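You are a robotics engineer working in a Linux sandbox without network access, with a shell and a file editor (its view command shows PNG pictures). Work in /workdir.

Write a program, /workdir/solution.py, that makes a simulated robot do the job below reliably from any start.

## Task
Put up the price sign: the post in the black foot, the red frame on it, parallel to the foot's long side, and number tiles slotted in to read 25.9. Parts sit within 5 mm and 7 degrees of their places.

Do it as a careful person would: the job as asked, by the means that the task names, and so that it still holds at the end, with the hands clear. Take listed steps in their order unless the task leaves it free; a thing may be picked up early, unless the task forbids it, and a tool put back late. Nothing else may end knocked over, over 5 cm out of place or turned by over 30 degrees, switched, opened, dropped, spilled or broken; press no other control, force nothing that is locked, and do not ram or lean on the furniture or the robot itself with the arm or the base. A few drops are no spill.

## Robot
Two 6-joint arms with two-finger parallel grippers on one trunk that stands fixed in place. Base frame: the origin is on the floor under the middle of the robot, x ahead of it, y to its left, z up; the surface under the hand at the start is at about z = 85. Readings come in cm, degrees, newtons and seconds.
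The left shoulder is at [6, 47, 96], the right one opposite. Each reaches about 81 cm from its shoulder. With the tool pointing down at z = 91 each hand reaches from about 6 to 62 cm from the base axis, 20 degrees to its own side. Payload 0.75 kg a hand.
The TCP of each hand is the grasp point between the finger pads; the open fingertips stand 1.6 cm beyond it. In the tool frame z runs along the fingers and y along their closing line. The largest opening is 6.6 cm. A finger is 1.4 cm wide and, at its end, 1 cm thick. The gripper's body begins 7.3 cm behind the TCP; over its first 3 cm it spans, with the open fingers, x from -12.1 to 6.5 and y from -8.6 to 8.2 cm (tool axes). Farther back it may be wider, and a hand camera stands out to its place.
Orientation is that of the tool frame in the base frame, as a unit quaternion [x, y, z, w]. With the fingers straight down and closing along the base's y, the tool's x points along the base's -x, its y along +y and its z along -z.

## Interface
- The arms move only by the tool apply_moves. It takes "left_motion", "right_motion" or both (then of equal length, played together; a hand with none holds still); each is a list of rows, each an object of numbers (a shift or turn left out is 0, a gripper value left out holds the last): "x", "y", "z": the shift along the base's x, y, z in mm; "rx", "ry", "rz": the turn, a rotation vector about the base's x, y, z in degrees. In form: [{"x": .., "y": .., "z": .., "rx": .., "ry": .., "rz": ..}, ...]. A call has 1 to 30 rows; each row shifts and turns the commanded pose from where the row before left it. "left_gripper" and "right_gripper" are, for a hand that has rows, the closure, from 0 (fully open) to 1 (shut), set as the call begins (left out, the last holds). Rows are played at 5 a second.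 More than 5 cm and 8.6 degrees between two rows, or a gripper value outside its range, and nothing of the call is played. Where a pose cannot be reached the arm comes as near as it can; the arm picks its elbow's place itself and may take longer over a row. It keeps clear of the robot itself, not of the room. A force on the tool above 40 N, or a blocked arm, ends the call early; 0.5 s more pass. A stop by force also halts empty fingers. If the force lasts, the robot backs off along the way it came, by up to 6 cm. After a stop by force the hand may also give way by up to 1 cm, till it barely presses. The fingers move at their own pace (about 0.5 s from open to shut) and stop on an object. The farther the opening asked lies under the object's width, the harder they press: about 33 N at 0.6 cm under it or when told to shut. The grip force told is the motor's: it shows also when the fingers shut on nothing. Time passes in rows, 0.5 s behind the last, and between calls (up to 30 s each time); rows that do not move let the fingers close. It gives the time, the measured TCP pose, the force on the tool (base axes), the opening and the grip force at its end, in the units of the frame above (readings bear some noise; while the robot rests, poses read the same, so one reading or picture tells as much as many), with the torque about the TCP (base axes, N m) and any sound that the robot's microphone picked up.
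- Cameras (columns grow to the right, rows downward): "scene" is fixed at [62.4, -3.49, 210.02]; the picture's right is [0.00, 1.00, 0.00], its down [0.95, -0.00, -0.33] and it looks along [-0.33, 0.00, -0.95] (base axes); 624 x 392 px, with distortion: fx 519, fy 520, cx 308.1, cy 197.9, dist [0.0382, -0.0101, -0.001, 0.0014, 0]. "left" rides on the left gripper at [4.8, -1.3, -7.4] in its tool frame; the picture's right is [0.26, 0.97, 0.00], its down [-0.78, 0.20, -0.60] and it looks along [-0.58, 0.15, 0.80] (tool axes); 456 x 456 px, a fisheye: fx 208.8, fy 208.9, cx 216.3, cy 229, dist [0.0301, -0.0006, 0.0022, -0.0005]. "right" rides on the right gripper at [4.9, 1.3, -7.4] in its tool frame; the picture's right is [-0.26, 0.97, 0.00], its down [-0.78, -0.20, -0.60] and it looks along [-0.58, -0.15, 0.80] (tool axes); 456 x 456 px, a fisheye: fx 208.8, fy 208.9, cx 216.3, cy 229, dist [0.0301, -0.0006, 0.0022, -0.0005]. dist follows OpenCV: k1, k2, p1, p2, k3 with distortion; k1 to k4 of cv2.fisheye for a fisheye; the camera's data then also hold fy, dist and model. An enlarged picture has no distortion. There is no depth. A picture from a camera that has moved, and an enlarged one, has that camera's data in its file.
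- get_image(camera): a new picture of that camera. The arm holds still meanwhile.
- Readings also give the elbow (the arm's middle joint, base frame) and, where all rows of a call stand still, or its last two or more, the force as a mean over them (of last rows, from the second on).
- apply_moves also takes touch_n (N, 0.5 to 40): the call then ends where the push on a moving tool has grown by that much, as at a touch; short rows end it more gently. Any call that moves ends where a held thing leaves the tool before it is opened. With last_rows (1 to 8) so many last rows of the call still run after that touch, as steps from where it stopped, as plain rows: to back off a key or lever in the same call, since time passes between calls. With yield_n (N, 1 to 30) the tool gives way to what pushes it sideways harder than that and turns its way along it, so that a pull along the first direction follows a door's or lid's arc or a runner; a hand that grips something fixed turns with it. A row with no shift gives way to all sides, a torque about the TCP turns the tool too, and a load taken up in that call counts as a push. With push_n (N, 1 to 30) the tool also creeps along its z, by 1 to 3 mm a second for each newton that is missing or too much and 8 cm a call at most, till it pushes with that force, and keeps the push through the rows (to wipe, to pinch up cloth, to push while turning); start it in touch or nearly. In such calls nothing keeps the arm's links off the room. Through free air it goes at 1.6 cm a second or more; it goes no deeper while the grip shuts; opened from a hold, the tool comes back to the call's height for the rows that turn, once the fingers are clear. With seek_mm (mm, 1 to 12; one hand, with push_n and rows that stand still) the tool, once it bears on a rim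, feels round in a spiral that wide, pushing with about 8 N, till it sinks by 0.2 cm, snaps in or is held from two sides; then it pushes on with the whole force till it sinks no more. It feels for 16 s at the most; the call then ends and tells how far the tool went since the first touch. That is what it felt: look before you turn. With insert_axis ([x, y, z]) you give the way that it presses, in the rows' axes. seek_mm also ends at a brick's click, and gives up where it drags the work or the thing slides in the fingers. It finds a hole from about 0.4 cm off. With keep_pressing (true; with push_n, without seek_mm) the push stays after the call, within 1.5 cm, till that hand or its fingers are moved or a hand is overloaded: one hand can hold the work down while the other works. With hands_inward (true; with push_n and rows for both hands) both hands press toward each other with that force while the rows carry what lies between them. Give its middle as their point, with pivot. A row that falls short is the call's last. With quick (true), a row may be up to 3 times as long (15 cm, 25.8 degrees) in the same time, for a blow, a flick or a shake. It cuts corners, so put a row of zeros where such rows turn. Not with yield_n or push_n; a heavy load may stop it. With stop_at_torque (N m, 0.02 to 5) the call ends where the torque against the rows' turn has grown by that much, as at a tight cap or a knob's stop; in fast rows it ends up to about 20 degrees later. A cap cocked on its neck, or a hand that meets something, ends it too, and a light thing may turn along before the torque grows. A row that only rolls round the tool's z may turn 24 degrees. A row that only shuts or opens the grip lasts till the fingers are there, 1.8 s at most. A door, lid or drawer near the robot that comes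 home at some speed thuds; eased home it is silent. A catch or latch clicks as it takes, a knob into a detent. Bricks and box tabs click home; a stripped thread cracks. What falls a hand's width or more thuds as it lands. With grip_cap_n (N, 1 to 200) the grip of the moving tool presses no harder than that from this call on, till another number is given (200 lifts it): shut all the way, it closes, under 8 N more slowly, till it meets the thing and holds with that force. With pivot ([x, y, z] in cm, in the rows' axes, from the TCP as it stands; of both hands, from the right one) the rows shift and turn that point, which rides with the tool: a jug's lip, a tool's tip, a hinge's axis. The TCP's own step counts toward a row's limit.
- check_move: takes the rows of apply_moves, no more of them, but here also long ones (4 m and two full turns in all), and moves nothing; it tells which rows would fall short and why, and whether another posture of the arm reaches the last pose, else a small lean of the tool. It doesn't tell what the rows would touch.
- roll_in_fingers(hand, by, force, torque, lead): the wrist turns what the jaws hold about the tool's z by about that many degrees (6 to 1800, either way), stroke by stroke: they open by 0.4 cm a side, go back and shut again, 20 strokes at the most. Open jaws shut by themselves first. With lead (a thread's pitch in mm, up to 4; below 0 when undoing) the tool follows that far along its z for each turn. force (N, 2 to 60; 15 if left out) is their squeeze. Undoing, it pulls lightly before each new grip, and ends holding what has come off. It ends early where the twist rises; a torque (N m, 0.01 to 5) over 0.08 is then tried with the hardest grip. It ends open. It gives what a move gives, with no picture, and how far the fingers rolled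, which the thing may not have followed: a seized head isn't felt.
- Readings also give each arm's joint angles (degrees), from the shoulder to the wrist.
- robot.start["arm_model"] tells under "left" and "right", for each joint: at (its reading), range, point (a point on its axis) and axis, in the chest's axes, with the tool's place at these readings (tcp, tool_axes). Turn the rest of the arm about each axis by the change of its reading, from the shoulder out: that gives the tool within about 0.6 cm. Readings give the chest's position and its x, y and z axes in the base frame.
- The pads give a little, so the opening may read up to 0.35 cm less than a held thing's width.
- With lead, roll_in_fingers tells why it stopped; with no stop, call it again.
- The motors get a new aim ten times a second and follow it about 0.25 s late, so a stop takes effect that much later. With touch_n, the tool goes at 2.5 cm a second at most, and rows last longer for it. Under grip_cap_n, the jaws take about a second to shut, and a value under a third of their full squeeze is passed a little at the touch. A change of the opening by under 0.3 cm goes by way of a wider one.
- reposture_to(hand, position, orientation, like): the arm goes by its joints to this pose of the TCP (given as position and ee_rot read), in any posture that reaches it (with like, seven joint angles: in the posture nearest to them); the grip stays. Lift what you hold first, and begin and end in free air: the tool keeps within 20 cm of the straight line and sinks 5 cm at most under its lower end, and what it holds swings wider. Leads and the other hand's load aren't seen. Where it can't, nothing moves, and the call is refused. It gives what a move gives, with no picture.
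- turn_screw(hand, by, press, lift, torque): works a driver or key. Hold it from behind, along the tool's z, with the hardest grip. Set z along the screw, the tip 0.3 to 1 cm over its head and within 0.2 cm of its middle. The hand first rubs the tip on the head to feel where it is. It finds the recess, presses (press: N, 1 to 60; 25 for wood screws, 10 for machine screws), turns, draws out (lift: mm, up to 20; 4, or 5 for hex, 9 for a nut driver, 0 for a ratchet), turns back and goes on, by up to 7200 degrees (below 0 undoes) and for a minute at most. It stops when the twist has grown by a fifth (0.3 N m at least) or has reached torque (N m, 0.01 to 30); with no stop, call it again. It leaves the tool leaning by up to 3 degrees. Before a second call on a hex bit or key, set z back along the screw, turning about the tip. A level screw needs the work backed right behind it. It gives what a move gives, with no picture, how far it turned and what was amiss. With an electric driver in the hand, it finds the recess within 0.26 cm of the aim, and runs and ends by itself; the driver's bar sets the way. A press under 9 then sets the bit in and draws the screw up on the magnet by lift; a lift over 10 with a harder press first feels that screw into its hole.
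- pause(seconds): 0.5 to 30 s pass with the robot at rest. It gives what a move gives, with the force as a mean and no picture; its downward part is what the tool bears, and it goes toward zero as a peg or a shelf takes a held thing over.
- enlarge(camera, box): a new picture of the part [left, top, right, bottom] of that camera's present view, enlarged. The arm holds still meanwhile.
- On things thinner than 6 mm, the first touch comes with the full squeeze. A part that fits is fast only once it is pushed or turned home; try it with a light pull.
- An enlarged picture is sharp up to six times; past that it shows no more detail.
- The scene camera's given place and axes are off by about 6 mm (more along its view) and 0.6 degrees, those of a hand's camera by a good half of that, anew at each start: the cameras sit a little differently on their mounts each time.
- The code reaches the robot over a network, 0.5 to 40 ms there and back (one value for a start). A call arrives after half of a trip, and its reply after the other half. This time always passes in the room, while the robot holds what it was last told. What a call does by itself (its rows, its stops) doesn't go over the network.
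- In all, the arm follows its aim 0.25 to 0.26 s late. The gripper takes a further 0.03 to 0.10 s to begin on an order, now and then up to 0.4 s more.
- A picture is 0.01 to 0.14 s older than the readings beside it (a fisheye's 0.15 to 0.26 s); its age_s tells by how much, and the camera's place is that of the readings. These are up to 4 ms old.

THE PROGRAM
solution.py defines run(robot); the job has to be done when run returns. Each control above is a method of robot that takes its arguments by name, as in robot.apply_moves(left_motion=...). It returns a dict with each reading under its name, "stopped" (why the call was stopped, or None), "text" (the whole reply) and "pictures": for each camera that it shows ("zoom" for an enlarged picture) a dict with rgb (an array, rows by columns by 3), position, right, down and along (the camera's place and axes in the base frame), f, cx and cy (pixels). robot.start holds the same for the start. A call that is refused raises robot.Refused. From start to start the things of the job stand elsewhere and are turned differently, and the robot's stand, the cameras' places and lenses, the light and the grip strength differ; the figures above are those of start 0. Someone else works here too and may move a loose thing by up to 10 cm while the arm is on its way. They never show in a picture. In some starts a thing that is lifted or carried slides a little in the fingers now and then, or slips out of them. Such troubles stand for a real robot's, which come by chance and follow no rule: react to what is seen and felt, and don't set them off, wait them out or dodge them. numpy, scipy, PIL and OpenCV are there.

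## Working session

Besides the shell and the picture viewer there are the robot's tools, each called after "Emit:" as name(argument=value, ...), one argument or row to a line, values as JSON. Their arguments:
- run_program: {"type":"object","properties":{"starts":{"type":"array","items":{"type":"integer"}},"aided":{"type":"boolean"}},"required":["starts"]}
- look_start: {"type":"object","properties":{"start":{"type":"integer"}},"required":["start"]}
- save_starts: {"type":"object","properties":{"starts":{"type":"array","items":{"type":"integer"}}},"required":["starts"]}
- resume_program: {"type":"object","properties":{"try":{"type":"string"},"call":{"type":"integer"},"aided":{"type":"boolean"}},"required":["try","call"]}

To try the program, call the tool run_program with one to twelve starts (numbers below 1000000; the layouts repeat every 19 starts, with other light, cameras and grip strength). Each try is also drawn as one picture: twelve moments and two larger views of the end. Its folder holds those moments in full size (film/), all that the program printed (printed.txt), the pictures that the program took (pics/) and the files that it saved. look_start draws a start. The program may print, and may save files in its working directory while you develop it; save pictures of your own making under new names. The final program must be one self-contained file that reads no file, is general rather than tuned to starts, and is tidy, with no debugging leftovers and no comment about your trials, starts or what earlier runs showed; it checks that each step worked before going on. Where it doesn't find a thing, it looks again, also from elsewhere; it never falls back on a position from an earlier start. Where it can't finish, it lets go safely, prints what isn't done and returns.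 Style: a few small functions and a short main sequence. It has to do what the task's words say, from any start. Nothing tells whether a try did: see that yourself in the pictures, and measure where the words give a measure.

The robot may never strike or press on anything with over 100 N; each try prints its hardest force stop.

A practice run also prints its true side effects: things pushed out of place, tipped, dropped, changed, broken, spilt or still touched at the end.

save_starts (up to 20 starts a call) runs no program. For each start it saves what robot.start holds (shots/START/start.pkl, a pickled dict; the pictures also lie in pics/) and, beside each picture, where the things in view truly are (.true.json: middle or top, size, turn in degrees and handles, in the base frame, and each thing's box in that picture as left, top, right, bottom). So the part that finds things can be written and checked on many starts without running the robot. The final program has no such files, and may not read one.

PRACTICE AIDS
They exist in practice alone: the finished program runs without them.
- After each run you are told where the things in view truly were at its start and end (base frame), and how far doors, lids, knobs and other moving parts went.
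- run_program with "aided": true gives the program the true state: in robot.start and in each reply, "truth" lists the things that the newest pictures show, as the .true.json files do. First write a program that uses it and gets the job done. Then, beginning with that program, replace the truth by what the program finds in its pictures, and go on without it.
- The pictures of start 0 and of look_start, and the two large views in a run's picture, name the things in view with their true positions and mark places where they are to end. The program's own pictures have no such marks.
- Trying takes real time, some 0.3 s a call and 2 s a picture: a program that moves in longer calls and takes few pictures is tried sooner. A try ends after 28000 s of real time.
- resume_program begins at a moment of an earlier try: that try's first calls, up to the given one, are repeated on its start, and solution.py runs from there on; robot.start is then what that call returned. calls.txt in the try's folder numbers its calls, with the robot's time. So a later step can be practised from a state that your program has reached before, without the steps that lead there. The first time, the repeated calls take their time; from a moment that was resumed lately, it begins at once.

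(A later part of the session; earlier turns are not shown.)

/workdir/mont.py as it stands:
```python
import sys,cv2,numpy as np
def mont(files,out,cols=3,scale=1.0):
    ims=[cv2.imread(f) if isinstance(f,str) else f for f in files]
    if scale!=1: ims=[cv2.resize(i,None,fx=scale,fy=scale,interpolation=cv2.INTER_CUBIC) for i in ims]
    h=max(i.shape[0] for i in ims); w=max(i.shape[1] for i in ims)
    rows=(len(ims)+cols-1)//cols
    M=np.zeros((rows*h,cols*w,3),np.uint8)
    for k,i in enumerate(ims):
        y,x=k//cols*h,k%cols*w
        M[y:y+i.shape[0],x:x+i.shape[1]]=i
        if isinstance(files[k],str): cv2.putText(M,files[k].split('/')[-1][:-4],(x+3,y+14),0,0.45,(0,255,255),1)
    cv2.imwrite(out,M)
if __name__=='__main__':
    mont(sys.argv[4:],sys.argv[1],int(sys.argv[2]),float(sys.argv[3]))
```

```bash
cd /workdir; cat > kin.py <<'EOF'
import numpy as np
from scipy.spatial.transform import Rotation as Rot
def Rz(a): return Rot.from_euler('z',a,degrees=True).as_matrix()
def Ry(a): return Rot.from_euler('y',a,degrees=True).as_matrix()
def Rx(a): return Rot.from_euler('x',a,degrees=True).as_matrix()
def fk_model(m,q):
    R=np.eye(3);t=np.zeros(3)
    for j in range(7):
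        a=np.array(m['axis'][j]); 
        if not a.any(): continue
        r=Rot.from_rotvec(a/np.linalg.norm(a)*np.radians(q[j]-m['at'][j])).as_matrix(); p=np.array(m['point'][j])
        t=t+R@(p-r@p); R=R@r
    return R@np.array(m['tcp'])+t+[0,0,96], R@np.array(m['tool_axes']).T
if __name__=='__main__':
    import pickle
    for i in (0,3,11):
        s=pickle.load(open(f'shots/{i}/start.pkl','rb'))
        for side in ('left','right'):
            m=s['arm_model'][side]
            p,R=fk_model(m,[0]*7); print(side,p.round(2),R.round(3).tolist())
            p,R=fk_model(m,m['at']); print('   ',p,s[side+'_position'],Rot.from_matrix(R).as_quat().round(3),s[side+'_ee_rot'])
            for j in (0,1,3,4,5,6):
                q=[0]*7;q[j]=10
                p2,R2=fk_model(m,q); p,R=fk_model(m,[0]*7)
                print('      ',j,Rot.from_matrix(R2@R.T).as_rotvec(degrees=True).round(2),(p2-p).round(2))
EOF
python3 kin.py; python3 -c "
import pickle,json
for i in (0,19,38,57,1,20,14,33,16,35,12,1000,13,1001):
    s=pickle.load(open(f'shots/{i}/start.pkl','rb'))
    t=json.load(open(f'shots/{i}/pics/000_scene.true.json'))['things']
    print(i,s['left_position'],s['pictures']['scene']['position'],s['pictures']['scene']['f'],s['pictures']['left']['f'],s['pictures']['left']['rgb'].shape,s['pictures']['left']['model'],[(x['name'][-9:],x['centre'][:2],x['yaw']) for x in t if any(k in x['name'] for k in ['sign','frame','two','five'])])
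"
```

```text
left [ 11.93  47.   175.98] [[1.0, 0.001, -0.001], [-0.001, 1.0, 0.0], [0.001, -0.0, 1.0]]
    [ 30.9   17.34 106.26] [30.9, 17.31, 106.26] [ 0.001  1.     0.008 -0.006] [0.001, 1.0, 0.008, -0.006]
       0 [ -0.   0. -10.] [-0.09 -1.03  0.  ]
       1 [-0. 10. -0.] [13.8   0.   -2.25]
       3 [-0. 10. -0.] [ 8.68  0.   -0.76]
       4 [  0.  -0. -10.] [ 0.  0. -0.]
       5 [-0. 10.  0.] [ 3.47  0.   -0.3 ]
       6 [ -0.  -0. -10.] [ 0.  0. -0.]
right [ 11.93 -47.   175.98] [[1.0, -0.001, -0.001], [0.001, 1.0, -0.0], [0.001, 0.0, 1.0]]
    [ 27.85  -7.52 106.11] [27.84, -7.5, 106.1] [-0.003  1.    -0.01  -0.006] [-0.003, 1.0, -0.01, -0.006]
       0 [ 0. -0. 10.] [-0.09  1.03  0.  ]
       1 [-0. 10. -0.] [13.8   0.   -2.24]
       3 [-0. 10. -0.] [ 8.68  0.   -0.75]
       4 [-0. -0. 10.] [ 0. -0. -0.]
       5 [-0. 10.  0.] [ 3.47  0.   -0.3 ]
       6 [-0. -0. 10.] [ 0. -0.  0.]
left [ 11.96  47.   175.98] [[1.0, 0.001, -0.001], [-0.001, 1.0, 0.0], [0.001, -0.0, 1.0]]
    [ 28.71   3.67 106.09] [28.69, 3.67, 106.11] [ 0.002  1.     0.01  -0.006] [0.003, 1.0, 0.011, -0.005]
       0 [ -0.  -0. -10.] [-0.09 -1.03 -0.  ]
       1 [-0. 10.  0.] [13.8   0.   -2.25]
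       3 [-0. 10.  0.] [ 8.68  0.   -0.76]
       4 [ -0.   0. -10.] [ 0. -0. -0.]
       5 [ 0. 10.  0.] [ 3.47 -0.   -0.3 ]
       6 [ -0.  -0. -10.] [-0.  0.  0.]
right [ 11.93 -47.01 175.97] [[1.0, -0.001, -0.001], [0.001, 1.0, -0.0], [0.001, 0.0, 1.0]]
    [ 31.68 -27.35 111.95] [31.67, -27.33, 111.94] [-0.001  1.    -0.005 -0.008] [-0.002, 1.0, -0.005, -0.008]
       0 [-0. -0. 10.] [-0.09  1.03  0.  ]
       1 [-0. 10. -0.] [13.8   0.   -2.25]
       3 [-0. 10.  0.] [ 8.68  0.   -0.76]
       4 [-0. -0. 10.] [ 0. -0. -0.]
       5 [ 0. 10.  0.] [ 3.47 -0.   -0.3 ]
       6 [-0. -0. 10.] [ 0. -0. -0.]
left [ 11.94  47.   175.97] [[1.0, 0.001, -0.001], [-0.001, 1.0, -0.0], [0.001, 0.0, 1.0]]
    [ 28.23   6.24 106.08] [28.21, 6.24, 106.07] [ 0.003  1.     0.01  -0.006] [0.003, 1.0, 0.01, -0.005]
       0 [  0.   0. -10.] [-0.09 -1.03  0.  ]
       1 [-0. 10.  0.] [13.8   0.   -2.25]
       3 [-0. 10.  0.] [ 8.68  0.   -0.76]
       4 [  0.  -0. -10.] [ 0.  0. -0.]
       5 [-0. 10.  0.] [ 3.47  0.   -0.3 ]
       6 [ -0.   0. -10.] [0. 0. 0.]
right [ 11.95 -47.   175.98] [[1.0, -0.001, -0.001], [0.001, 1.0, -0.0], [0.001, 0.0, 1.0]]
    [ 28.53 -75.56 109.13] [28.54, -75.57, 109.13] [ 0.001  1.     0.009 -0.008] [0.002, 1.0, 0.01, -0.008]
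       0 [-0. -0. 10.] [-0.09  1.03  0.  ]
       1 [-0. 10.  0.] [13.8   0.   -2.25]
       3 [-0. 10. -0.] [ 8.68  0.   -0.76]
       4 [ 0. -0. 10.] [-0. -0. -0.]
       5 [-0. 10.  0.] [ 3.47  0.   -0.3 ]
       6 [ 0. -0. 10.] [-0. -0. -0.]
0 [30.9, 17.31, 106.26] [ 62.4   -3.49 210.02] 519.0 208.8 (456, 456, 3) fisheye [('sign foot', [33.4, 2.4], 90.0), ('sign post', [31.7, -12.1], -72.0), ('ice frame', [36.3, 19.0], 3.0), (' two tile', [34.5, -30.1], -72.0), ('five tile', [36.0, -16.6], -72.0)]
19 [26.8, 11.08, 108.2] [ 47.15 -19.36 176.58] 417.5 208.8 (456, 456, 3) fisheye [('sign foot', [33.4, 2.4], 90.0), ('sign post', [31.7, -12.1], -72.0), ('ice frame', [36.3, 19.0], 3.0), (' two tile', [34.5, -30.1], -72.0), ('five tile', [36.0, -16.6], -72.0)]
38 [32.38, 14.36, 106.17] [ 42.42 -19.13 177.77] 384.8 208.8 (456, 456, 3) fisheye [('sign foot', [33.4, 2.4], 90.0), ('sign post', [31.7, -12.1], -72.0), ('ice frame', [36.3, 19.0], 3.0), (' two tile', [34.5, -30.1], -72.0), ('five tile', [36.0, -16.6], -72.0)]
57 [25.81, 13.29, 111.47] [ 42.49 -39.87 208.89] 519.0 208.8 (456, 456, 3) fisheye [('sign foot', [33.4, 2.4], 90.0), ('sign post', [31.7, -12.1], -72.0), ('ice frame', [36.3, 19.0], 3.0), (' two tile', [34.5, -30.1], -72.0), ('five tile', [36.0, -16.6], -72.0)]
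1 [27.27, 9.79, 106.19] [ 41.01 -21.26 180.48] 467.6 208.8 (456, 456, 3) fisheye [('sign foot', [39.3, -0.8], 47.0), ('sign post', [31.0, -16.5], -85.0), ('ice frame', [39.1, 18.7], -80.0), (' two tile', [29.6, -34.7], -85.0), ('five tile', [34.2, -21.9], -85.0)]
20 [26.09, 12.67, 108.68] [ 56.85  23.79 211.05] 519.0 208.8 (456, 456, 3) fisheye [('sign foot', [39.3, -0.8], 47.0), ('sign post', [31.0, -16.5], -85.0), ('ice frame', [39.1, 18.7], -80.0), (' two tile', [29.6, -34.7], -85.0), ('five tile', [34.2, -21.9], -85.0)]
14 [32.16, 14.78, 106.13] [ 35.24 -13.83 175.5 ] 408.4 208.8 (456, 456, 3) fisheye [('sign foot', [49.1, 10.0], 154.0), ('sign post', [47.4, -5.3], -105.0), ('ice frame', [37.6, 11.6], 86.0), (' two tile', [39.9, -21.9], -105.0), ('five tile', [48.6, -11.4], -105.0)]
33 [30.13, 18.72, 110.45] [ 47.14 -12.73 192.76] 519.0 208.8 (456, 456, 3) fisheye [('sign foot', [49.2, 10.0], 154.0), ('sign post', [47.4, -5.3], -105.0), ('ice frame', [37.6, 11.6], 86.0), (' two tile', [39.9, -21.9], -105.0), ('five tile', [48.6, -11.4], -105.0)]
16 [27.01, 10.37, 106.15] [ 51.87 -18.28 199.28] 446.9 208.8 (456, 456, 3) fisheye [('sign foot', [49.9, 0.4], 33.0), ('sign post', [48.8, -17.3], -98.0), ('ice frame', [48.9, 20.1], 24.0), (' two tile', [43.4, -34.7], -98.0), ('five tile', [50.8, -23.3], -98.0)]
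35 [26.51, 11.65, 109.85] [ 64.75 -22.47 197.06] 489.1 208.8 (456, 456, 3) fisheye [('sign foot', [49.9, 0.4], 33.0), ('sign post', [48.8, -17.3], -98.0), ('ice frame', [48.9, 20.1], 24.0), (' two tile', [43.4, -34.7], -98.0), ('five tile', [50.8, -23.3], -98.0)]
12 [27.86, 7.94, 106.05] [ 52.79 -48.87 190.09] 436.5 208.8 (456, 456, 3) fisheye [('sign foot', [41.6, -8.3], -101.0), ('sign post', [54.0, -26.1], -96.0), ('ice frame', [45.9, 6.0], -179.0), (' two tile', [49.5, -43.8], -96.0), ('five tile', [56.3, -32.0], -96.0)]
1000 [28.64, 4.06, 106.0] [ 70.29 -39.82 187.14] 505.6 208.8 (456, 456, 3) fisheye [('sign foot', [41.6, -8.3], -101.0), ('sign post', [54.0, -26.1], -96.0), ('ice frame', [45.9, 6.0], -179.0), (' two tile', [49.5, -43.8], -96.0), ('five tile', [56.3, -32.0], -96.0)]
13 [30.65, 17.74, 106.29] [ 46.1   21.01 176.27] 519.0 208.8 (456, 456, 3) fisheye [('sign foot', [38.1, 4.7], 170.0), ('sign post', [35.8, -6.5], -78.0), ('ice frame', [36.6, 22.1], -45.0), (' two tile', [36.9, -24.6], -78.0), ('five tile', [39.7, -11.3], -78.0)]
1001 [30.93, 17.24, 108.7] [  1.85 -10.71 194.04] 519.0 208.8 (456, 456, 3) fisheye [('sign foot', [38.1, 4.7], 170.0), ('sign post', [35.8, -6.5], -78.0), ('ice frame', [36.6, 22.1], -45.0), (' two tile', [36.9, -24.6], -78.0), ('five tile', [39.8, -11.3], -78.0)]
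```

```bash
cd /workdir; cat > lib0.py <<'EOF'
import numpy as np, cv2, json, pickle
from scipy.spatial.transform import Rotation as Rot
np.set_printoptions(precision=2,suppress=True,linewidth=160)
def Rz(a): return Rot.from_euler('z',a,degrees=True).as_matrix()
def Ry(a): return Rot.from_euler('y',a,degrees=True).as_matrix()
def Rx(a): return Rot.from_euler('x',a,degrees=True).as_matrix()
def rv(R): return Rot.from_matrix(R).as_rotvec(degrees=True)
def tool(yaw, tilt=0.0):
    """fingers down, leaning by tilt toward the heading yaw"""
    return Rz(yaw)@Ry(180-tilt)
SH={'left':np.array([6,47,96.]),'right':np.array([6,-47,96.])}
def ik(side,p,R):
    w=p-20*R[:,2]-SH[side]; L1,L2=30.58,30.0
    r=np.hypot(w[0],w[1]); d=np.linalg.norm(w)
    el=np.arccos(np.clip((d*d-L1*L1-L2*L2)/(2*L1*L2),-1,1))
    a1=np.arctan2(r,w[2])-np.arctan2(L2*np.sin(el),L1+L2*np.cos(el))
    az=np.degrees(np.arctan2(w[1],w[0]))
    M=(Rz(az)@Ry(np.degrees(a1+el))).T@R
    e=Rot.from_matrix(M).as_euler('ZYZ',degrees=True); s=1 if side=='right' else -1
    return d,np.array([s*az,np.degrees(a1)-11.2,np.degrees(el)+11.2,s*e[0],e[1],s*e[2]])
def project(pic,P):
    R=np.array([pic['right'],pic['down'],pic['along']]); c=(np.atleast_2d(P)-pic['position'])@R.T
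    x,y=c[:,0]/c[:,2],c[:,1]/c[:,2]; m=pic.get('model'); d=pic.get('dist')
    if m=='fisheye':
        r=np.hypot(c[:,0],c[:,1]); th=np.arctan2(r,c[:,2]); t=th*(1+d[0]*th**2+d[1]*th**4+d[2]*th**6+d[3]*th**8)
        x,y=c[:,0]*t/r,c[:,1]*t/r
    elif m=='radial':
        r2=x*x+y*y;k=1+d[0]*r2+d[1]*r2*r2+d[4]*r2**3
        x,y=x*k+2*d[2]*x*y+d[3]*(r2+2*x*x),y*k+d[2]*(r2+2*y*y)+2*d[3]*x*y
    return np.c_[pic['f']*x+pic['cx'],pic.get('fy',pic['f'])*y+pic['cy']]
class Arm:
    def __init__(s, robot, side):
        s.r=robot; s.side=side; s.last=robot.start
        s.cam=np.array([4.85,1.3 if side=='right' else -1.3,-7.4])
    @property
    def p(s): return np.array(s.last[s.side+'_position'],float)
    @property
    def R(s): return Rot.from_quat(s.last[s.side+'_ee_rot']).as_matrix()
    @property
    def F(s): return np.array(s.last[s.side+'_force'],float)
    @property
    def w(s): return s.last[s.side+'_gripper_width']
    def call(s, rows, grip=None, **kw):
        a={s.side+'_motion':rows}
        if grip is not None: a[s.side+'_gripper']=grip
        s.last=s.r.apply_moves(**a, **kw)
        return s.last
    def rel(s,d,w=(0,0,0),step=3.0,grip=None,**kw):
        d=np.array(d,float);w=np.array(w,float)
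        n=max(1,int(np.ceil(max(np.linalg.norm(d)/step,np.linalg.norm(w)/8))))
        row=dict(x=d[0]*10/n,y=d[1]*10/n,z=d[2]*10/n,rx=w[0]/n,ry=w[1]/n,rz=w[2]/n)
        row={k:float(v) for k,v in row.items()}
        while n>0:
            k=min(n,30); s.call([row]*k,grip,**kw); n-=k
        return s.last
    def show(s,tag=''):
        print(s.side,tag,'t',s.last['t'],'p',s.p,'F',s.F,'w',s.w,s.last[s.side+'_grip_force'],s.last['stopped'],[l for l in s.last['text'].split('\n') if not l.startswith(('left','right','chest','t:'))])
    def goto(s,p,R=None,step=3.0,grip=None,fix=0,**kw):
        R=s.R if R is None else R; p=np.array(p,float)
        d,q=ik(s.side,p,R)
        for k in range(fix+1):
            s.rel(p-s.p,rv(R@s.R.T),step,grip,**kw)
            print(s.side,'goto',p,'reach %.1f'%d,'err',s.p-p,rv(s.R@R.T),s.last['stopped'],s.F,[l for l in s.last['text'].split('\n') if not l.startswith(('left','right','chest','t:'))])
        return s.last
    def grip(s,g,n=4,**kw):
        s.call([{'x':0.0}]*n,g,**kw); s.show('grip')
    def view(s,target,yaw,tilt,dist,size=6,zoom=True):
        R=tool(yaw,tilt); v=np.array([-0.12,0,1.]); v/=np.linalg.norm(v)
        s.goto(np.array(target)-R@(s.cam+v*dist),R)
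        if zoom: return snap(s.r,s.side,target,size)
def snap(robot,cam,target,size):
    pic=robot.get_image(camera=cam)['pictures'][cam]
    u=project(pic,target)[0]; h=pic['f']*size/np.linalg.norm(np.array(target)-pic['position'])
    H,W=pic['rgb'].shape[:2]; hy=h*H/W
    return robot.enlarge(camera=cam,box=[int(max(0,u[0]-h)),int(max(0,u[1]-hy)),int(min(W,u[0]+h)),int(min(H,u[1]+hy))])
def find(truth,name):
    for t in truth:
        if t['name']==name: return t
EOF
cat > explore2.py <<'EOF'
def run(robot):
    L=Arm(robot,'left'); R=Arm(robot,'right')
    L.goto([28,40,112],tool(0))
    R.goto([28,-20,112],tool(0))
    R.goto([28,-10,108],tool(90,30))
    f=np.array([36.3,19,88.8])
    R.view(f,90,60,24,11)
    snap(robot,'right',f+[5,0,2],4); snap(robot,'right',f+[-3,0,2],4)
    R.goto([28,-20,110],tool(90,30))
    R.goto([28,-35,110],tool(20,0))
    L.view(f+[0,0,2],-90,-10,18,10)
    snap(robot,'left',f+[5,0,3],3.5); snap(robot,'left',f+[-1,0,3],3.5);snap(robot,'left',f+[-6,0,3],3.5)
    L.view(f+[0,0,2],-90,-35,18,10)
    snap(robot,'left',f+[5,0,3],3.5); snap(robot,'left',f+[-1,0,3],3.5);snap(robot,'left',f+[-6,0,3],3.5)
    L.view(f+[0,0,2],-90,40,18,10)
    L.goto([28,25,108],tool(0,20))
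    L.view(f+[-7,0,2],0,50,16,5)
    L.goto([30,19,100],tool(3,20),fix=1)
    snap(robot,'left',f+[-5,0,3],6)
    L.goto([30,19,92],tool(3,20),fix=1)
    robot.get_image(camera='left')
    L.grip(1)
    robot.get_image(camera='left')
    L.goto([30,19,106],tool(3,20))
    print(robot.pause(seconds=1)['text'])
    robot.get_image(camera='left')
    L.goto([30,12,108],Rx(-80)@tool(3,20))
    print(robot.get_image(camera='scene')['truth'])
    snap(robot,'scene',[36,9,108],12)
    R.goto([28,-20,110],tool(90,30))
    R.view([36,4,107],90,75,22,11)
    snap(robot,'right',[36,4,107],4)
EOF
cat lib0.py explore2.py > solution.py
```

```text
(no output)
```

Emit:
run_program(
  starts=[0],
  aided=true,
)

```text
start 0: the program ran to its end; ended at 41 s after 59 calls; force stops 0; side effects: sign frame is still touched; picture: runs/004_start0/film.png
truly, at the start (base frame, cm): sign foot middle [33.4, 2.4, 86.9], turned 90.0 degrees; sign post middle [31.7, -12.1, 91.1], turned -72.0 degrees; price frame middle [36.3, 19.0, 88.8], turned 3.0 degrees; number two tile middle [34.5, -30.1, 88.9], turned -72.0 degrees; number five tile middle [36.0, -16.6, 88.9], turned -72.0 degrees; number nine tile middle [39.8, -28.4, 88.9], turned -72.0 degrees; number eight tile middle [30.7, -18.3, 88.9], turned -72.0 degrees; number one tile middle [32.6, -24.2, 88.9], turned -72.0 degrees; number four tile middle [37.9, -22.5, 88.9], turned -72.0 degrees; tile holder middle [34.7, -21.5, 86.2], turned -72.0 degrees; power switch middle [52.7, 20.5, 90.0], turned to 10.0 degrees (shut -10.0, open 10.0); clear key middle [57.5, 18.0, 89.9], slid to -0.0 (shut 0.0, open 0.3); print key middle [57.5, 23.0, 89.9], slid to -0.0 (shut 0.0, open 0.3); price station middle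 [66.5, 11.5, 95.7], turned -90.0 degrees; left bench drawer middle [42.2, -21.2, 69.1], slid to 0.0 (shut 0.0, open 38.0); right-foot cream plush mule middle [67.0, -17.6, 88.8], turned -87.0 degrees
truly, at the end (base frame, cm): sign foot middle [33.4, 2.4, 86.9], turned 90.0 degrees; sign post middle [31.7, -12.1, 91.1], turned -72.0 degrees; price frame middle [36.3, 9.4, 107.9], turned 2.0 degrees; number two tile middle [34.5, -30.1, 88.9], turned -72.0 degrees; number nine tile middle [39.8, -28.4, 88.9], turned -72.0 degrees; number eight tile middle [30.7, -18.3, 88.9], turned -72.0 degrees; number four tile middle [37.9, -22.5, 88.9], turned -72.0 degrees; number one tile middle [32.6, -24.2, 88.9], turned -72.0 degrees; tile holder middle [34.7, -21.5, 86.2], turned -72.0 degrees; power switch middle [52.7, 20.5, 90.0], turned to 10.0 degrees (shut -10.0, open 10.0); clear key middle [57.5, 18.0, 89.9], slid to -0.0 (shut 0.0, open 0.3); print key middle [57.5, 23.0, 89.9], slid to -0.0 (shut 0.0, open 0.3); right-foot cream plush mule middle [67.0, -17.6, 88.8], turned -87.0 degrees; price station middle [66.5, 11.5, 95.7], turned -90.0 degrees; left-foot cream plush mule middle [67.0, -30.0, 88.7], turned -93.0 degrees
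truly, parts that move: power switch turns from -10 (shut) to 10 (open) degrees: 10 at the start, 10 to 10 on the way, 10 at the end; clear key slides from 0 (shut) to 3 (open) mm: -0 at the start, -0 to -0 on the way, -0 at the end; print key slides from 0 (shut) to 3 (open) mm: -0 at the start, -0 to -0 on the way, -0 at the end; left bench drawer slides from 0 (shut) to 380 (open) mm: 0 at the start, 0 to 0 on the way, 0 at the end; printer lid turns from 0 (shut) to 105 (open) degrees: -0 at the start, -0 to -0 on the way, -0 at the end
reach 28.5 err [ 0.25 -0.03  1.06] [-0.37 -0.07  1.01] None [ 0.6 -0.1  2.7] []
[{'name': 'sign foot', 'centre': [33.4, 2.4, 86.9], 'size': [13.0, 10.0, 3.8], 'yaw': 90.0, 'tilt': 0, 'foot_top_z': [85.0, 88.8]}, {'name': 'sign post', 'centre': [31.7, -12.1, 91.1], 'size': [1.6, 1.6, 11.0], 'yaw': -72.0, 'tilt': 0, 'foot_top_z': [85.6, 96.6]}, {'name': 'price frame', 'centre': [36.3, 9.4, 107.9], 'size': [17.6, 2.4, 7.7], 'yaw': 2.0, 'tilt': 84, 'foot_top_z': [104.5, 111.3]}, {'name': 'number two tile', 'centre': [34.5, -30.1, 88.9], 'size': [4.0, 0.4, 6.6], 'yaw': -72.0, 'tilt': 0, 'foot_top_z': [85.6, 92.2]}, {'name': 'number five tile', 'centre': [36.0, -16.6, 88.9], 'size': [4.0, 0.4, 6.6], 'yaw': -72.0, 'tilt': 0, 'foot_top_z': [85.6, 92.2]}, {'name': 'number nine tile', 'centre': [39.8, -28.4, 88.9], 'size': [4.0, 0.4, 6.6], 'yaw': -72.0, 'tilt': 0, 'foot_top_z': [85.6, 92.2]}, {'name': 'number one tile', 'centre': [32.6, -24.2, 88.9], 'size': [4.0, 0.4, 6.6], 'yaw': -72.0, 'tilt': 0, 'foot_top_z': [85.6, 92.2]}, {'name': 'number four tile', 'centre': [37.9, -22.5, 88.9], 'size': [4.0, 0.4, 6.6], 'yaw': -72.0, 'tilt': 0, 'foot_top_z': [85.6, 92.2]}, {'name': 'number eight tile', 'centre': [30.7, -18.3, 88.9], 'size': [4.0, 0.4, 6.6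], 'yaw': -72.0, 'tilt': 0, 'foot_top_z': [85.6, 92.2]}, {'name': 'tile holder', 'centre': [34.7, -21.5, 86.2], 'size': [23.6, 9.2, 2.4], 'yaw': -72.0, 'tilt': 0, 'foot_top_z': [85.0, 87.4]}, {'name': 'power switch', 'centre': [52.7, 20.5, 90.0], 'handles': [[52.7, 20.4, 90.4]], 'moves': 'turns', 'axis': [1.0, 0.0, 0.0], 'pivot': [52.7, 20.5, 89.8], 'now': 10.0, 'shut_open': [-10.0, 10.0]}, {'name': 'clear key', 'centre': [57.5, 18.0, 89.9], 'handles': [[57.5, 18.0, 90.2]], 'moves': 'slides', 'axis': [0.0, 0.0, -1.0], 'now': -0.0, 'shut_open': [0.0, 0.3]}, {'name': 'print key', 'centre': [57.5, 23.0, 89.9], 'handles': [[57.5, 23.0, 90.2]], 'moves': 'slides', 'axis': [0.0, 0.0, -1.0], 'now': -0.0, 'shut_open': [0.0, 0.3]}, {'name': 'price station', 'centre': [66.5, 11.5, 95.7], 'size': [30.0, 33.0, 21.5], 'yaw': -90.0, 'tilt': 0, 'foot_top_z': [85.0, 106.5]}, {'name': 'left-foot cream plush mule', 'centre': [67.0, -30.0, 88.7], 'size': [11.0, 27.3, 7.3], 'yaw': -93.0, 'tilt': 0, 'foot_top_z': [85.0, 92.3]}]
right goto [ 28. -20. 110.] reach 41.9 err [ 0.21 -0.62 -0.18] [-0.08  1.17 -1.53] None [-4.2 -2.9 -1.7] []
right goto [ 37.3   -9.37 112.89] reach 42.4 err [-0.34  0.34 -0.38] [-0.47 -0.02  0.29] None [-5.6 -4.  -1.2] []
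```

```bash
cd /workdir; P=runs/004_start0/pics; cut -c1-200 runs/004_start0/printed.txt | grep -v "^\[{" ; Z=($(ls $P/*zoom.png)); echo ${#Z[@]}; python3 mont.py tmp/a.png 3 1 ${Z[@]:0:9}; python3 mont.py tmp/b.png 3 1 ${Z[@]:9:9}
```

```text
left goto [ 28.  40. 112.] reach 42.8 err [ 0.3  -0.12  0.3 ] [-0.46  0.    0.23] None [ 5.  -2.4  4.8] []
right goto [ 28. -20. 112.] reach 50.1 err [0.12 0.3  0.32] [0.23 0.11 0.  ] None [5.2 7.  4.2] []
right goto [ 28. -10. 108.] reach 45.5 err [-0.41 -0.39  0.24] [-0.1   1.15  0.39] None [-0.4  0.3  3.2] []
right goto [37.6   5.77 98.74] reach 49.2 err [-0.33 -0.12 -1.14] [-0.89  0.8   0.56] None [-7.1 -8.   0.8] []
right goto [ 28. -20. 110.] reach 41.9 err [0.59 0.51 0.64] [ 1.02 -0.48  0.54] None [3.3 3.  1.2] []
right goto [ 28. -35. 110.] reach 42.2 err [-0.23 -0.18  0.38] [-0.81 -0.03  0.73] None [-4.4 -1.9 -4.7] []
left goto [ 37.6   14.52 100.64] reach 53.7 err [-0.35  0.48 -0.32] [0.22 1.43 0.37] None [-7.5  8.1 -3.3] []
left goto [37.6  10.78 97.83] reach 60.0 err [0.15 0.2  0.11] [-1.38  0.17 -0.8 ] None [-9.  14.8 -3.1] []
left goto [ 37.6   23.66 100.56] reach 38.8 err [ 0.1  -0.28 -0.22] [0.31 0.68 0.44] None [ 8.1 -2.2 -0.3] []
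left goto [ 28.  25. 108.] reach 40.8 err [-0.35  0.38  0.29] [ 1.64 -0.39 -0.06] None [-1.1  4.5 -4.3] []
left goto [24.69 20.3  98.51] reach 31.0 err [-0.05 -0.08  0.58] [-0.67 -0.05 -0.19] None [-0.7 -0.9  3.1] []
left goto [ 30.  19. 100.] reach 40.2 err [-0.17  0.31 -0.53] [ 1.02 -0.48 -0.15] None [-5.2  6.  -2.6] []
left goto [ 30.  19. 100.] reach 40.2 err [-0.13 -0.21 -0.06] [ 0.32  0.42 -0.26] None [-3.8  5.4 -3.5] []
left goto [30. 19. 92.] reach 36.3 err [ 0.08 -0.43  0.56] [-0.85 -0.08 -0.12] None [-0.3 -2.2  2.6] []
left goto [30. 19. 92.] reach 36.3 err [0.11 0.01 0.03] [-0.17 -0.29 -0.01] None [ 0.4 -0.2  3.3] []
left grip t 30.9 p [30.08 19.11 91.81] F [ 0.9 -1.7  0.9] w 1.08 33.3 None []
left goto [ 30.  19. 106.] reach 43.9 err [-0.05  0.07 -1.26] [1.42 0.92 0.05] None [-1.   0.8 -4.3] []
t: 34.0
left_position: [29.93, 19.05, 104.89]
left_ee_rot: [-0.024, 0.986, 0.016, 0.165]
left_force: [-1.0, 0.4, -4.4]
left_mean force: [-1.0, -0.26, -5.61]
left_moment: [-0.02, -0.04, 0.06]
left_gripper_width: 1.08
left_grip_force: 33.0
left_joint angles: [58.7, -4.2, 0.0, 99.1, -17.7, 77.6, 64.1]
left_elbow: [8.31, 43.76, 126.65]
right_position: [27.86, -35.22, 110.51]
right_ee_rot: [-0.178, 0.984, -0.008, 0.0]
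right_force: [-1.1, -0.9, -0.9]
right_mean force: [-1.24, -0.48, -0.89]
right_moment: [0.06, -0.02, 0.06]
right_gripper_width: 6.6
right_grip_force: 0.0
right_joint angles: [29.0, -20.1, 0.0, 102.0, -0.9, 98.5, 8.3]
right_elbow: [1.93, -49.4, 125.96]
chest position: [-0.0, -0.0, 95.99]
chest axes: [[1.0, 0.0, 0.0], [0.0, 1.0, 0.0], [0.0, 0.0, 1.0]]
left goto [ 30.  12. 108.] reach 28.5 err [ 0.25 -0.03  1.06] [-0.37 -0.07  1.01] None [ 0.6 -0.1  2.7] []
right goto [ 28. -20. 110.] reach 41.9 err [ 0.21 -0.62 -0.18] [-0.08  1.17 -1.53] None [-4.2 -2.9 -1.7] []
right goto [ 37.3   -9.37 112.89] reach 42.4 err [-0.34  0.34 -0.38] [-0.47 -0.02  0.29] None [-5.6 -4.  -1.2] []
17
```

View /workdir/tmp/a.png

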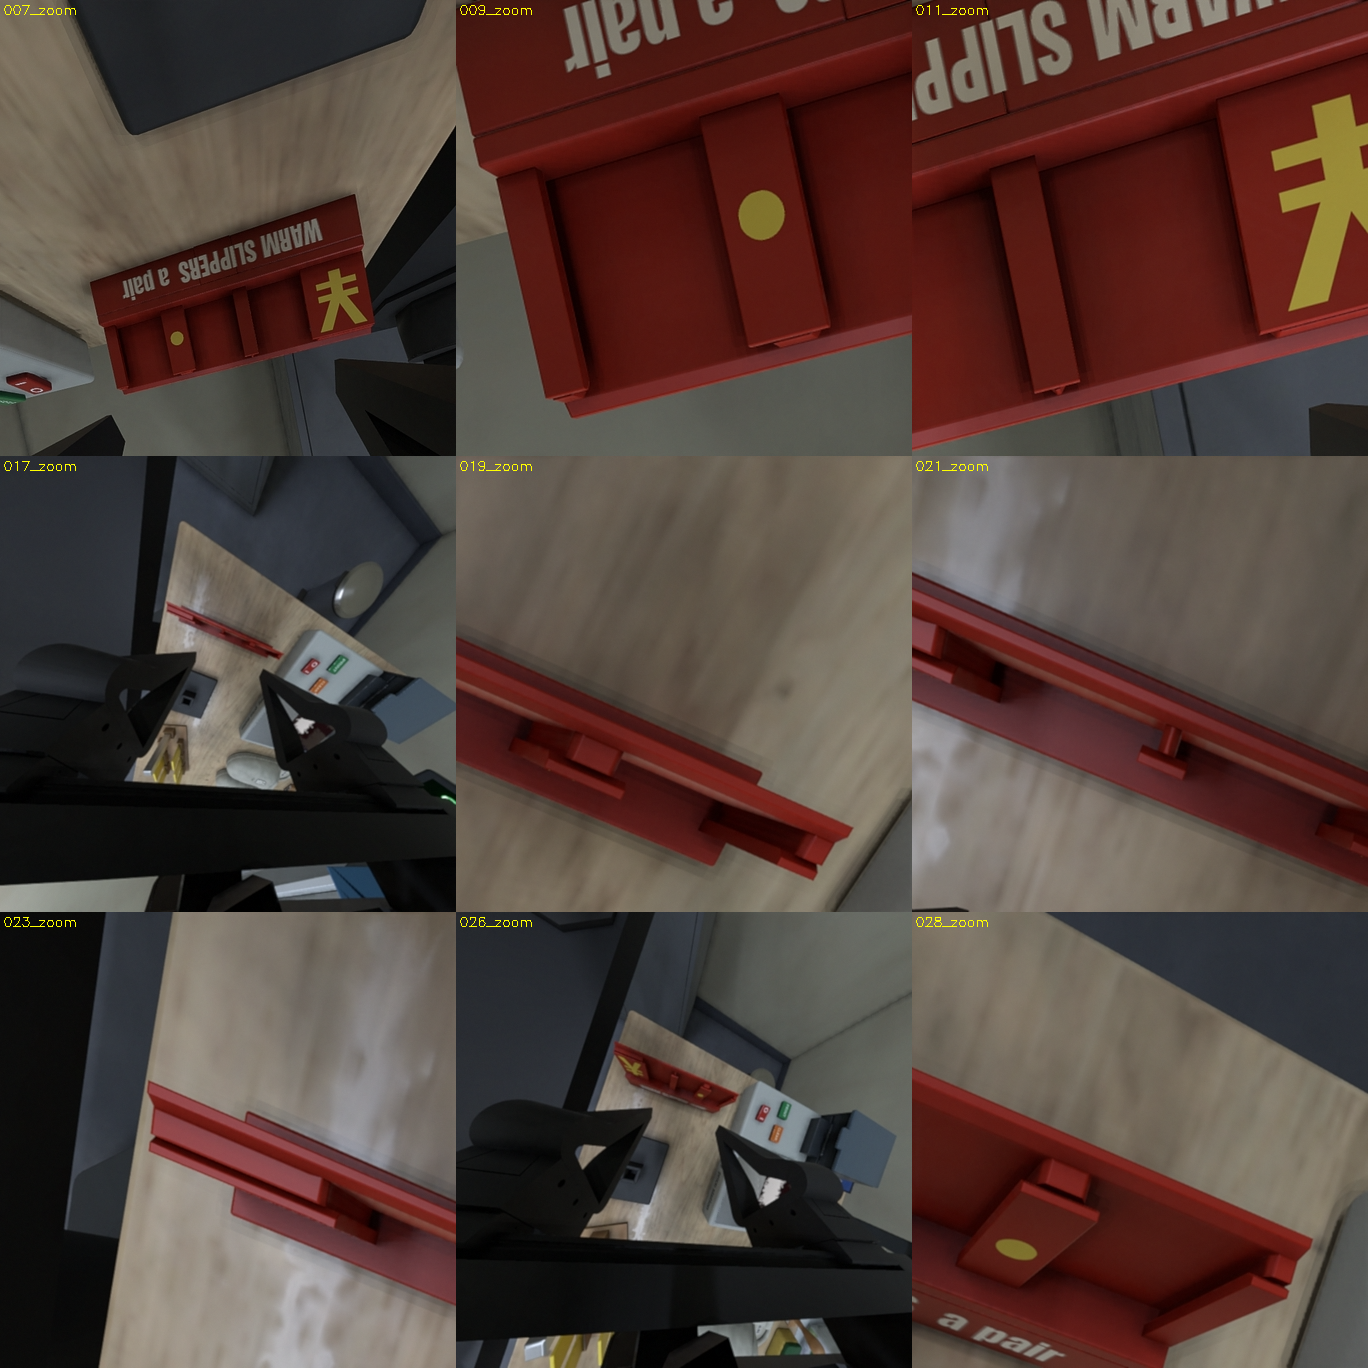

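View /workdir/tmp/b.png

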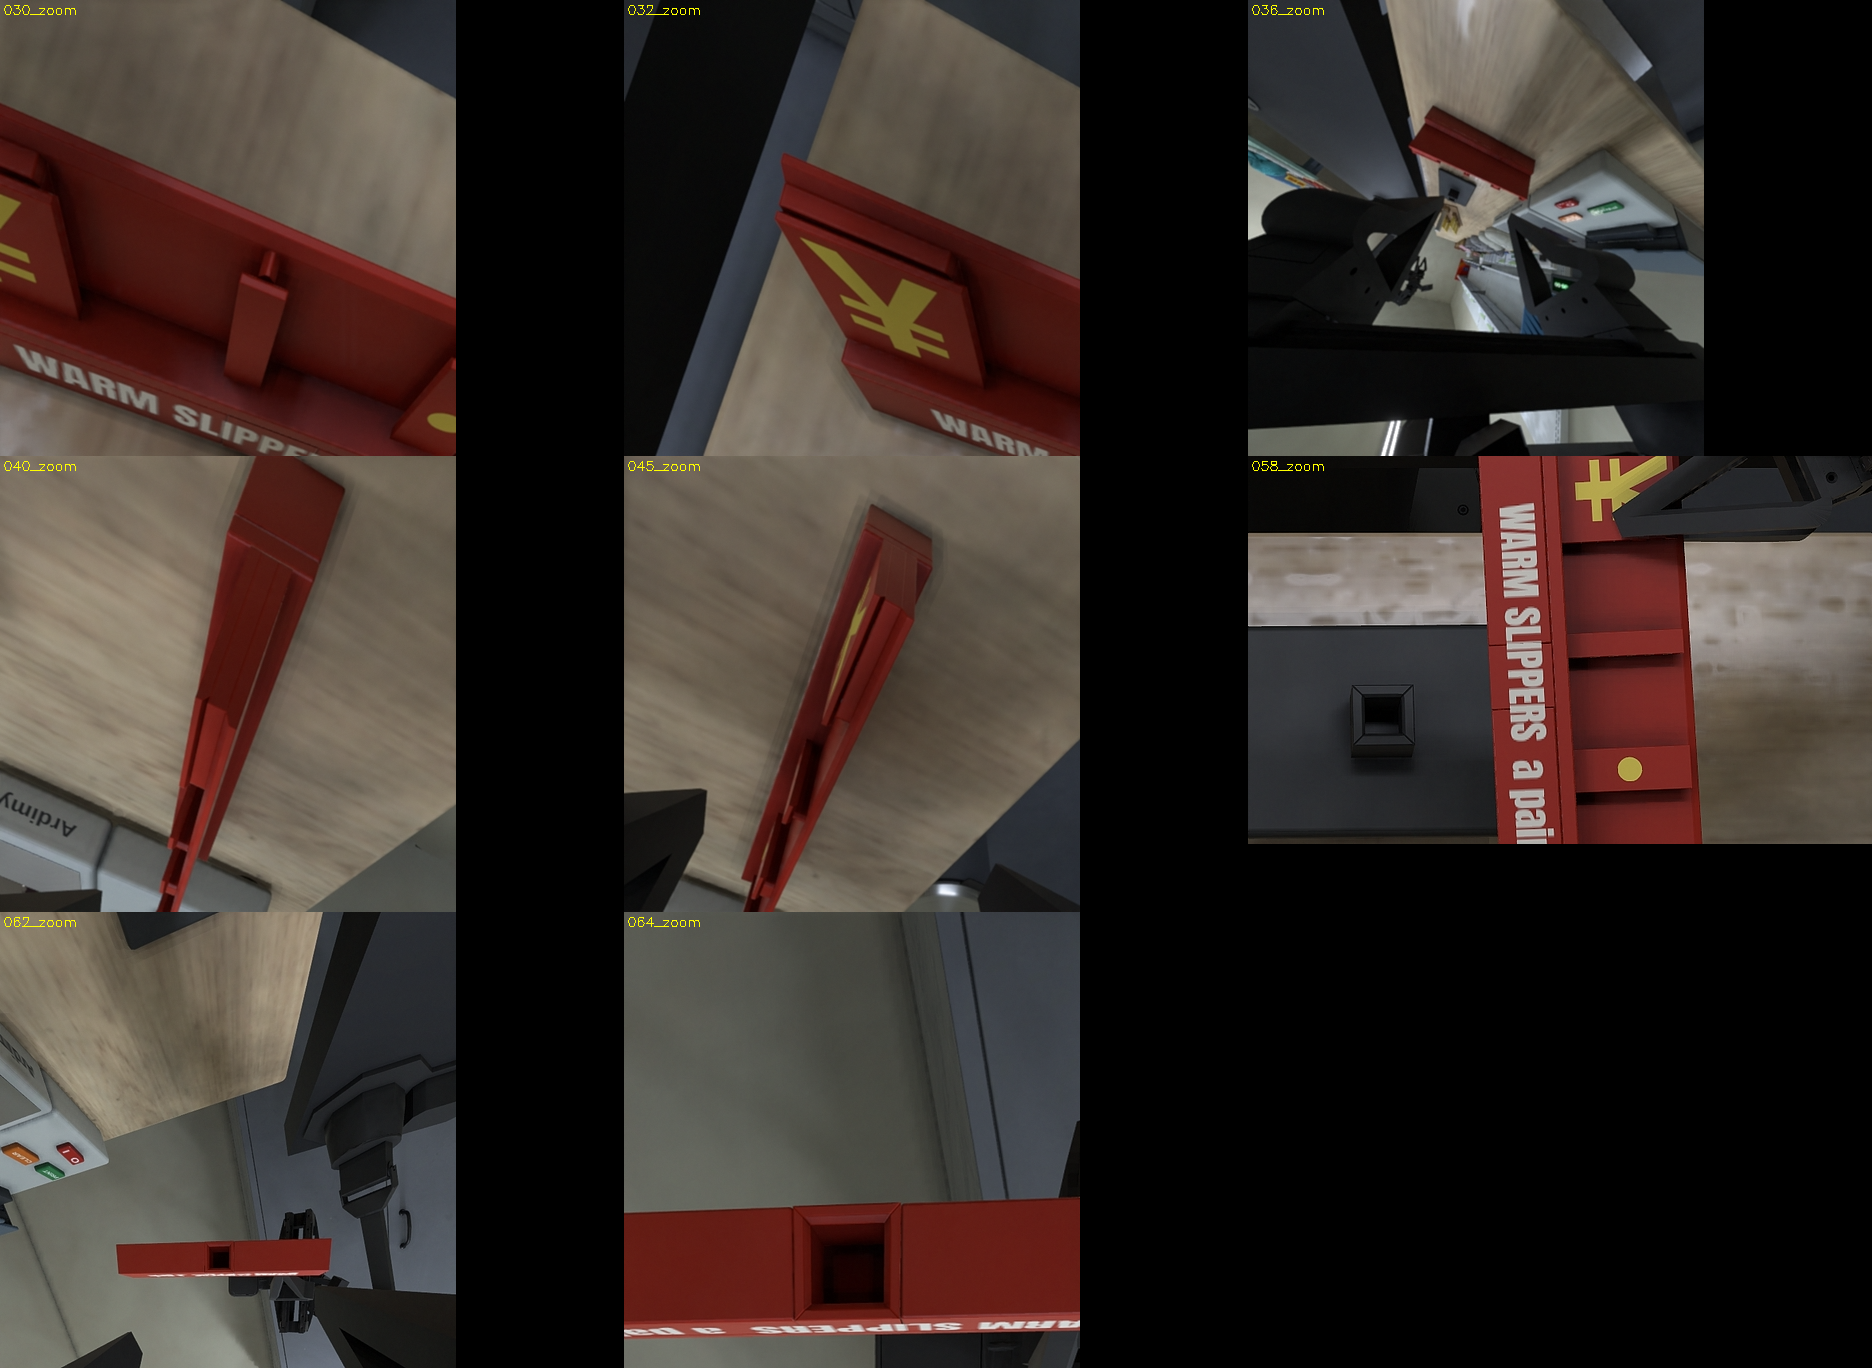

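```bash
cd /workdir; cat > explore3.py <<'EOF'
def tr(robot,*names,cam='scene'):
    t=robot.get_image(camera=cam)['truth']
    out=[find(t,n) for n in names]
    for o in out: print('   truth',o and (o['name'],o['centre'],o['yaw'],o['tilt'],o['foot_top_z']))
    return out
def run(robot):
    L=Arm(robot,'left'); R=Arm(robot,'right')
    L.goto([28,40,112],tool(0))
    post=np.array([31.7,-12.1,91.1])
    R.goto([28,-15,108],tool(18,40))
    R.view(post,18,30,20,7)
    snap(robot,'right',post+[0,0,5],2.5);snap(robot,'right',post+[0,0,-4],2.5)
    R.goto(post+[0,0,9],tool(18,40),fix=1)
    snap(robot,'right',post,6)
    R.goto(post+[0,0,4],tool(18,40),fix=1)
    robot.get_image(camera='right')
    R.grip(1)
    tr(robot,'sign post',cam='right')
    R.rel([0,0,3],step=0.5);R.show()
    tr(robot,'sign post',cam='right')
    R.rel([0,0,4]);R.show()
    snap(robot,'right',post+[0,0,3],4)
    R.goto([33.4,2.4,99.6],tool(90,40),fix=1)
    L.goto([28,30,110],tool(-70,30))
    L.view([33.4,2.4,90],-30,60,18,6)
    for k in range(3):
        p,f=tr(robot,'sign post','sign foot',cam='right')
        snap(robot,'right',[33.4,2.4,90],4)
        R.goto(R.p+[33.4-p['centre'][0],2.4-p['centre'][1],95-p['centre'][2]],tool(90,40),fix=1)
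    snap(robot,'left',[33.4,2.4,90],4)
    for k in range(8):
        R.rel([0,0,-0.7],step=0.25);R.show()
        tr(robot,'sign post','sign foot',cam='right')
    snap(robot,'left',[33.4,2.4,90],4)
    R.rel([0,0,2.5],step=0.25);R.show()
    tr(robot,'sign post','sign foot',cam='right')
    R.rel([0,0,-2.0],step=0.25);R.show()
    R.rel([5,-5,0],[0,0,-45],step=1);R.show()
    tr(robot,'sign post','sign foot',cam='right')
    R.grip(0)
    R.rel([-4,-4,8])
    tr(robot,'sign post','sign foot')
EOF
cat lib0.py explore3.py > solution.py
```

```text
(no output)
```

Emit:
run_program(
  starts=[0],
  aided=true,
)

```text
start 0: the program ran to its end; ended at 45 s after 72 calls; force stops 0; side effects: none; picture: runs/005_start0/film.png
truly, at the start (base frame, cm): sign foot middle [33.4, 2.4, 86.9], turned 90.0 degrees; sign post middle [31.7, -12.1, 91.1], turned -72.0 degrees; price frame middle [36.3, 19.0, 88.8], turned 3.0 degrees; number two tile middle [34.5, -30.1, 88.9], turned -72.0 degrees; number five tile middle [36.0, -16.6, 88.9], turned -72.0 degrees; number nine tile middle [39.8, -28.4, 88.9], turned -72.0 degrees; number eight tile middle [30.7, -18.3, 88.9], turned -72.0 degrees; number one tile middle [32.6, -24.2, 88.9], turned -72.0 degrees; number four tile middle [37.9, -22.5, 88.9], turned -72.0 degrees; tile holder middle [34.7, -21.5, 86.2], turned -72.0 degrees; power switch middle [52.7, 20.5, 90.0], turned to 10.0 degrees (shut -10.0, open 10.0); clear key middle [57.5, 18.0, 89.9], slid to -0.0 (shut 0.0, open 0.3); print key middle [57.5, 23.0, 89.9], slid to -0.0 (shut 0.0, open 0.3); price station middle [66.5, 11.5, 95.7], turned -90.0 degrees; left bench drawer middle [42.2, -21.2, 69.1], slid to 0.0 (shut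 0.0, open 38.0); right-foot cream plush mule middle [67.0, -17.6, 88.8], turned -87.0 degrees
truly, at the end (base frame, cm): sign foot middle [36.3, -0.6, 86.9], turned 52.0 degrees; sign post middle [36.3, -0.5, 91.7], turned -38.0 degrees; price frame middle [36.3, 19.0, 88.8], turned 3.0 degrees; number two tile middle [34.5, -30.2, 88.9], turned -72.0 degrees; number five tile middle [36.0, -16.6, 88.9], turned -72.0 degrees; number nine tile middle [39.8, -28.4, 88.9], turned -72.0 degrees; number eight tile middle [30.6, -18.4, 88.9], turned -72.0 degrees; number four tile middle [37.9, -22.5, 88.9], turned -72.0 degrees; number one tile middle [32.6, -24.3, 88.9], turned -72.0 degrees; tile holder middle [34.6, -21.5, 86.2], turned -72.0 degrees; power switch middle [52.7, 20.5, 90.0], turned to 10.0 degrees (shut -10.0, open 10.0); clear key middle [57.5, 18.0, 89.9], slid to -0.0 (shut 0.0, open 0.3); print key middle [57.5, 23.0, 89.9], slid to -0.0 (shut 0.0, open 0.3); right-foot cream plush mule middle [67.0, -17.6, 88.8], turned -87.0 degrees; price station middle [66.5, 11.5, 95.7], turned -90.0 degrees; left-foot cream plush mule middle [67.0, -30.0, 88.7], turned -93.0 degrees
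truly, parts that move: power switch turns from -10 (shut) to 10 (open) degrees: 10 at the start, 10 to 10 on the way, 10 at the end; clear key slides from 0 (shut) to 3 (open) mm: -0 at the start, -0 to -0 on the way, -0 at the end; print key slides from 0 (shut) to 3 (open) mm: -0 at the start, -0 to -0 on the way, -0 at the end; left bench drawer slides from 0 (shut) to 380 (open) mm: 0 at the start, 0 to 0 on the way, 0 at the end
] reach 49.1 err [-0.13 -0.01 -0.3 ] [-0.23  0.23  0.08] None [ 3.8  4.8 -0.2] []
right goto [33.46  2.25 98.93] reach 49.1 err [-0.21 -0.03 -0.33] [-0.39  0.48  0.35] None [ 0.2  0.5 -4.3] []
right  t 26.7 p [33.34  2.29 98.49] F [5.4 7.2 1.4] w 1.53 33.2 None []
   truth ('sign post', [33.3, 2.5, 94.5], 0.0, 1, [89.0, 100.1])
   truth ('sign foot', [33.4, 2.4, 86.9], 90.0, 0, [85.0, 88.8])
right  t 27.9 p [33.33  2.31 98.19] F [3.2 6.  2.3] w 1.53 33.2 None []
   truth ('sign post', [33.3, 2.5, 94.2], 0.0, 1, [88.7, 99.8])
   truth ('sign foot', [33.4, 2.4, 86.9], 90.0, 0, [85.0, 88.8])
right  t 29.0 p [33.33  2.34 98.03] F [2.5 1.6 6. ] w 1.53 33.1 None []
   truth ('sign post', [33.3, 2.5, 94.1], 0.0, 1, [88.6, 99.6])
   truth ('sign foot', [33.4, 2.4, 86.9], 90.0, 0, [85.0, 88.8])
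right  t 30.1 p [33.31  2.4  97.65] F [1.2 2.6 3.9] w 1.53 32.9 None []
   truth ('sign post', [33.3, 2.5, 93.7], 0.0, 2, [88.1, 99.2])
   truth ('sign foot', [33.4, 2.4, 86.9], 90.0, 0, [85.0, 88.8])
right  t 31.3 p [33.31  2.41 96.95] F [1.4 1.8 3.4] w 1.53 32.8 None []
   truth ('sign post', [33.3, 2.5, 93.0], 0.0, 2, [87.5, 98.5])
   truth ('sign foot', [33.4, 2.4, 86.9], 90.0, 0, [85.0, 88.8])
right  t 32.4 p [33.32  2.43 96.25] F [1.  1.7 4.1] w 1.53 33.0 None []
   truth ('sign post', [33.3, 2.5, 92.3], 0.0, 2, [86.7, 97.8])
   truth ('sign foot', [33.4, 2.4, 86.9], 90.0, 0, [85.0, 88.8])
right  t 33.5 p [33.29  2.39 95.82] F [0.9 2.1 5. ] w 1.53 32.7 None []
   truth ('sign post', [33.2, 2.5, 91.8], 0.0, 2, [86.3, 97.4])
   truth ('sign foot', [33.4, 2.4, 86.9], 90.0, 0, [85.0, 88.8])
right  t 34.7 p [33.3   2.46 95.67] F [-0.6 -2.5 10.4] w 1.54 33.5 None []
   truth ('sign post', [33.3, 2.5, 91.7], 0.0, 2, [86.2, 97.2])
   truth ('sign foot', [33.4, 2.4, 86.9], 90.0, 0, [85.0, 88.8])
right  t 37.3 p [33.26  2.14 95.84] F [-0.5 -0.6 -5.1] w 1.53 32.9 None []
   truth ('sign post', [33.2, 2.4, 91.9], 1.0, 2, [86.4, 97.4])
   truth ('sign foot', [33.4, 2.4, 86.9], 90.0, 0, [85.0, 88.8])
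right  t 39.4 p [33.32  2.3  95.66] F [ 1.3 -0.8  9.3] w 1.54 32.8 None []
right  t 41.5 p [36.47 -0.91 95.44] F [-0.3  9.4  4.7] w 1.54 33.2 None []
   truth ('sign post', [36.3, -0.6, 91.7], -40.0, 0, [86.2, 97.2])
   truth ('sign foot', [36.3, -0.5, 86.9], 52.0, 0, [85.0, 88.8])
right grip t 43.2 p [38.05 -2.42 95.08] F [0.2 0.9 0.3] w 6.61 0.1 None []
   truth ('sign post', [36.3, -0.5, 91.7], -38.0, 0, [86.2, 97.2])
   truth ('sign foot', [36.3, -0.6, 86.9], 52.0, 0, [85.0, 88.8])
```

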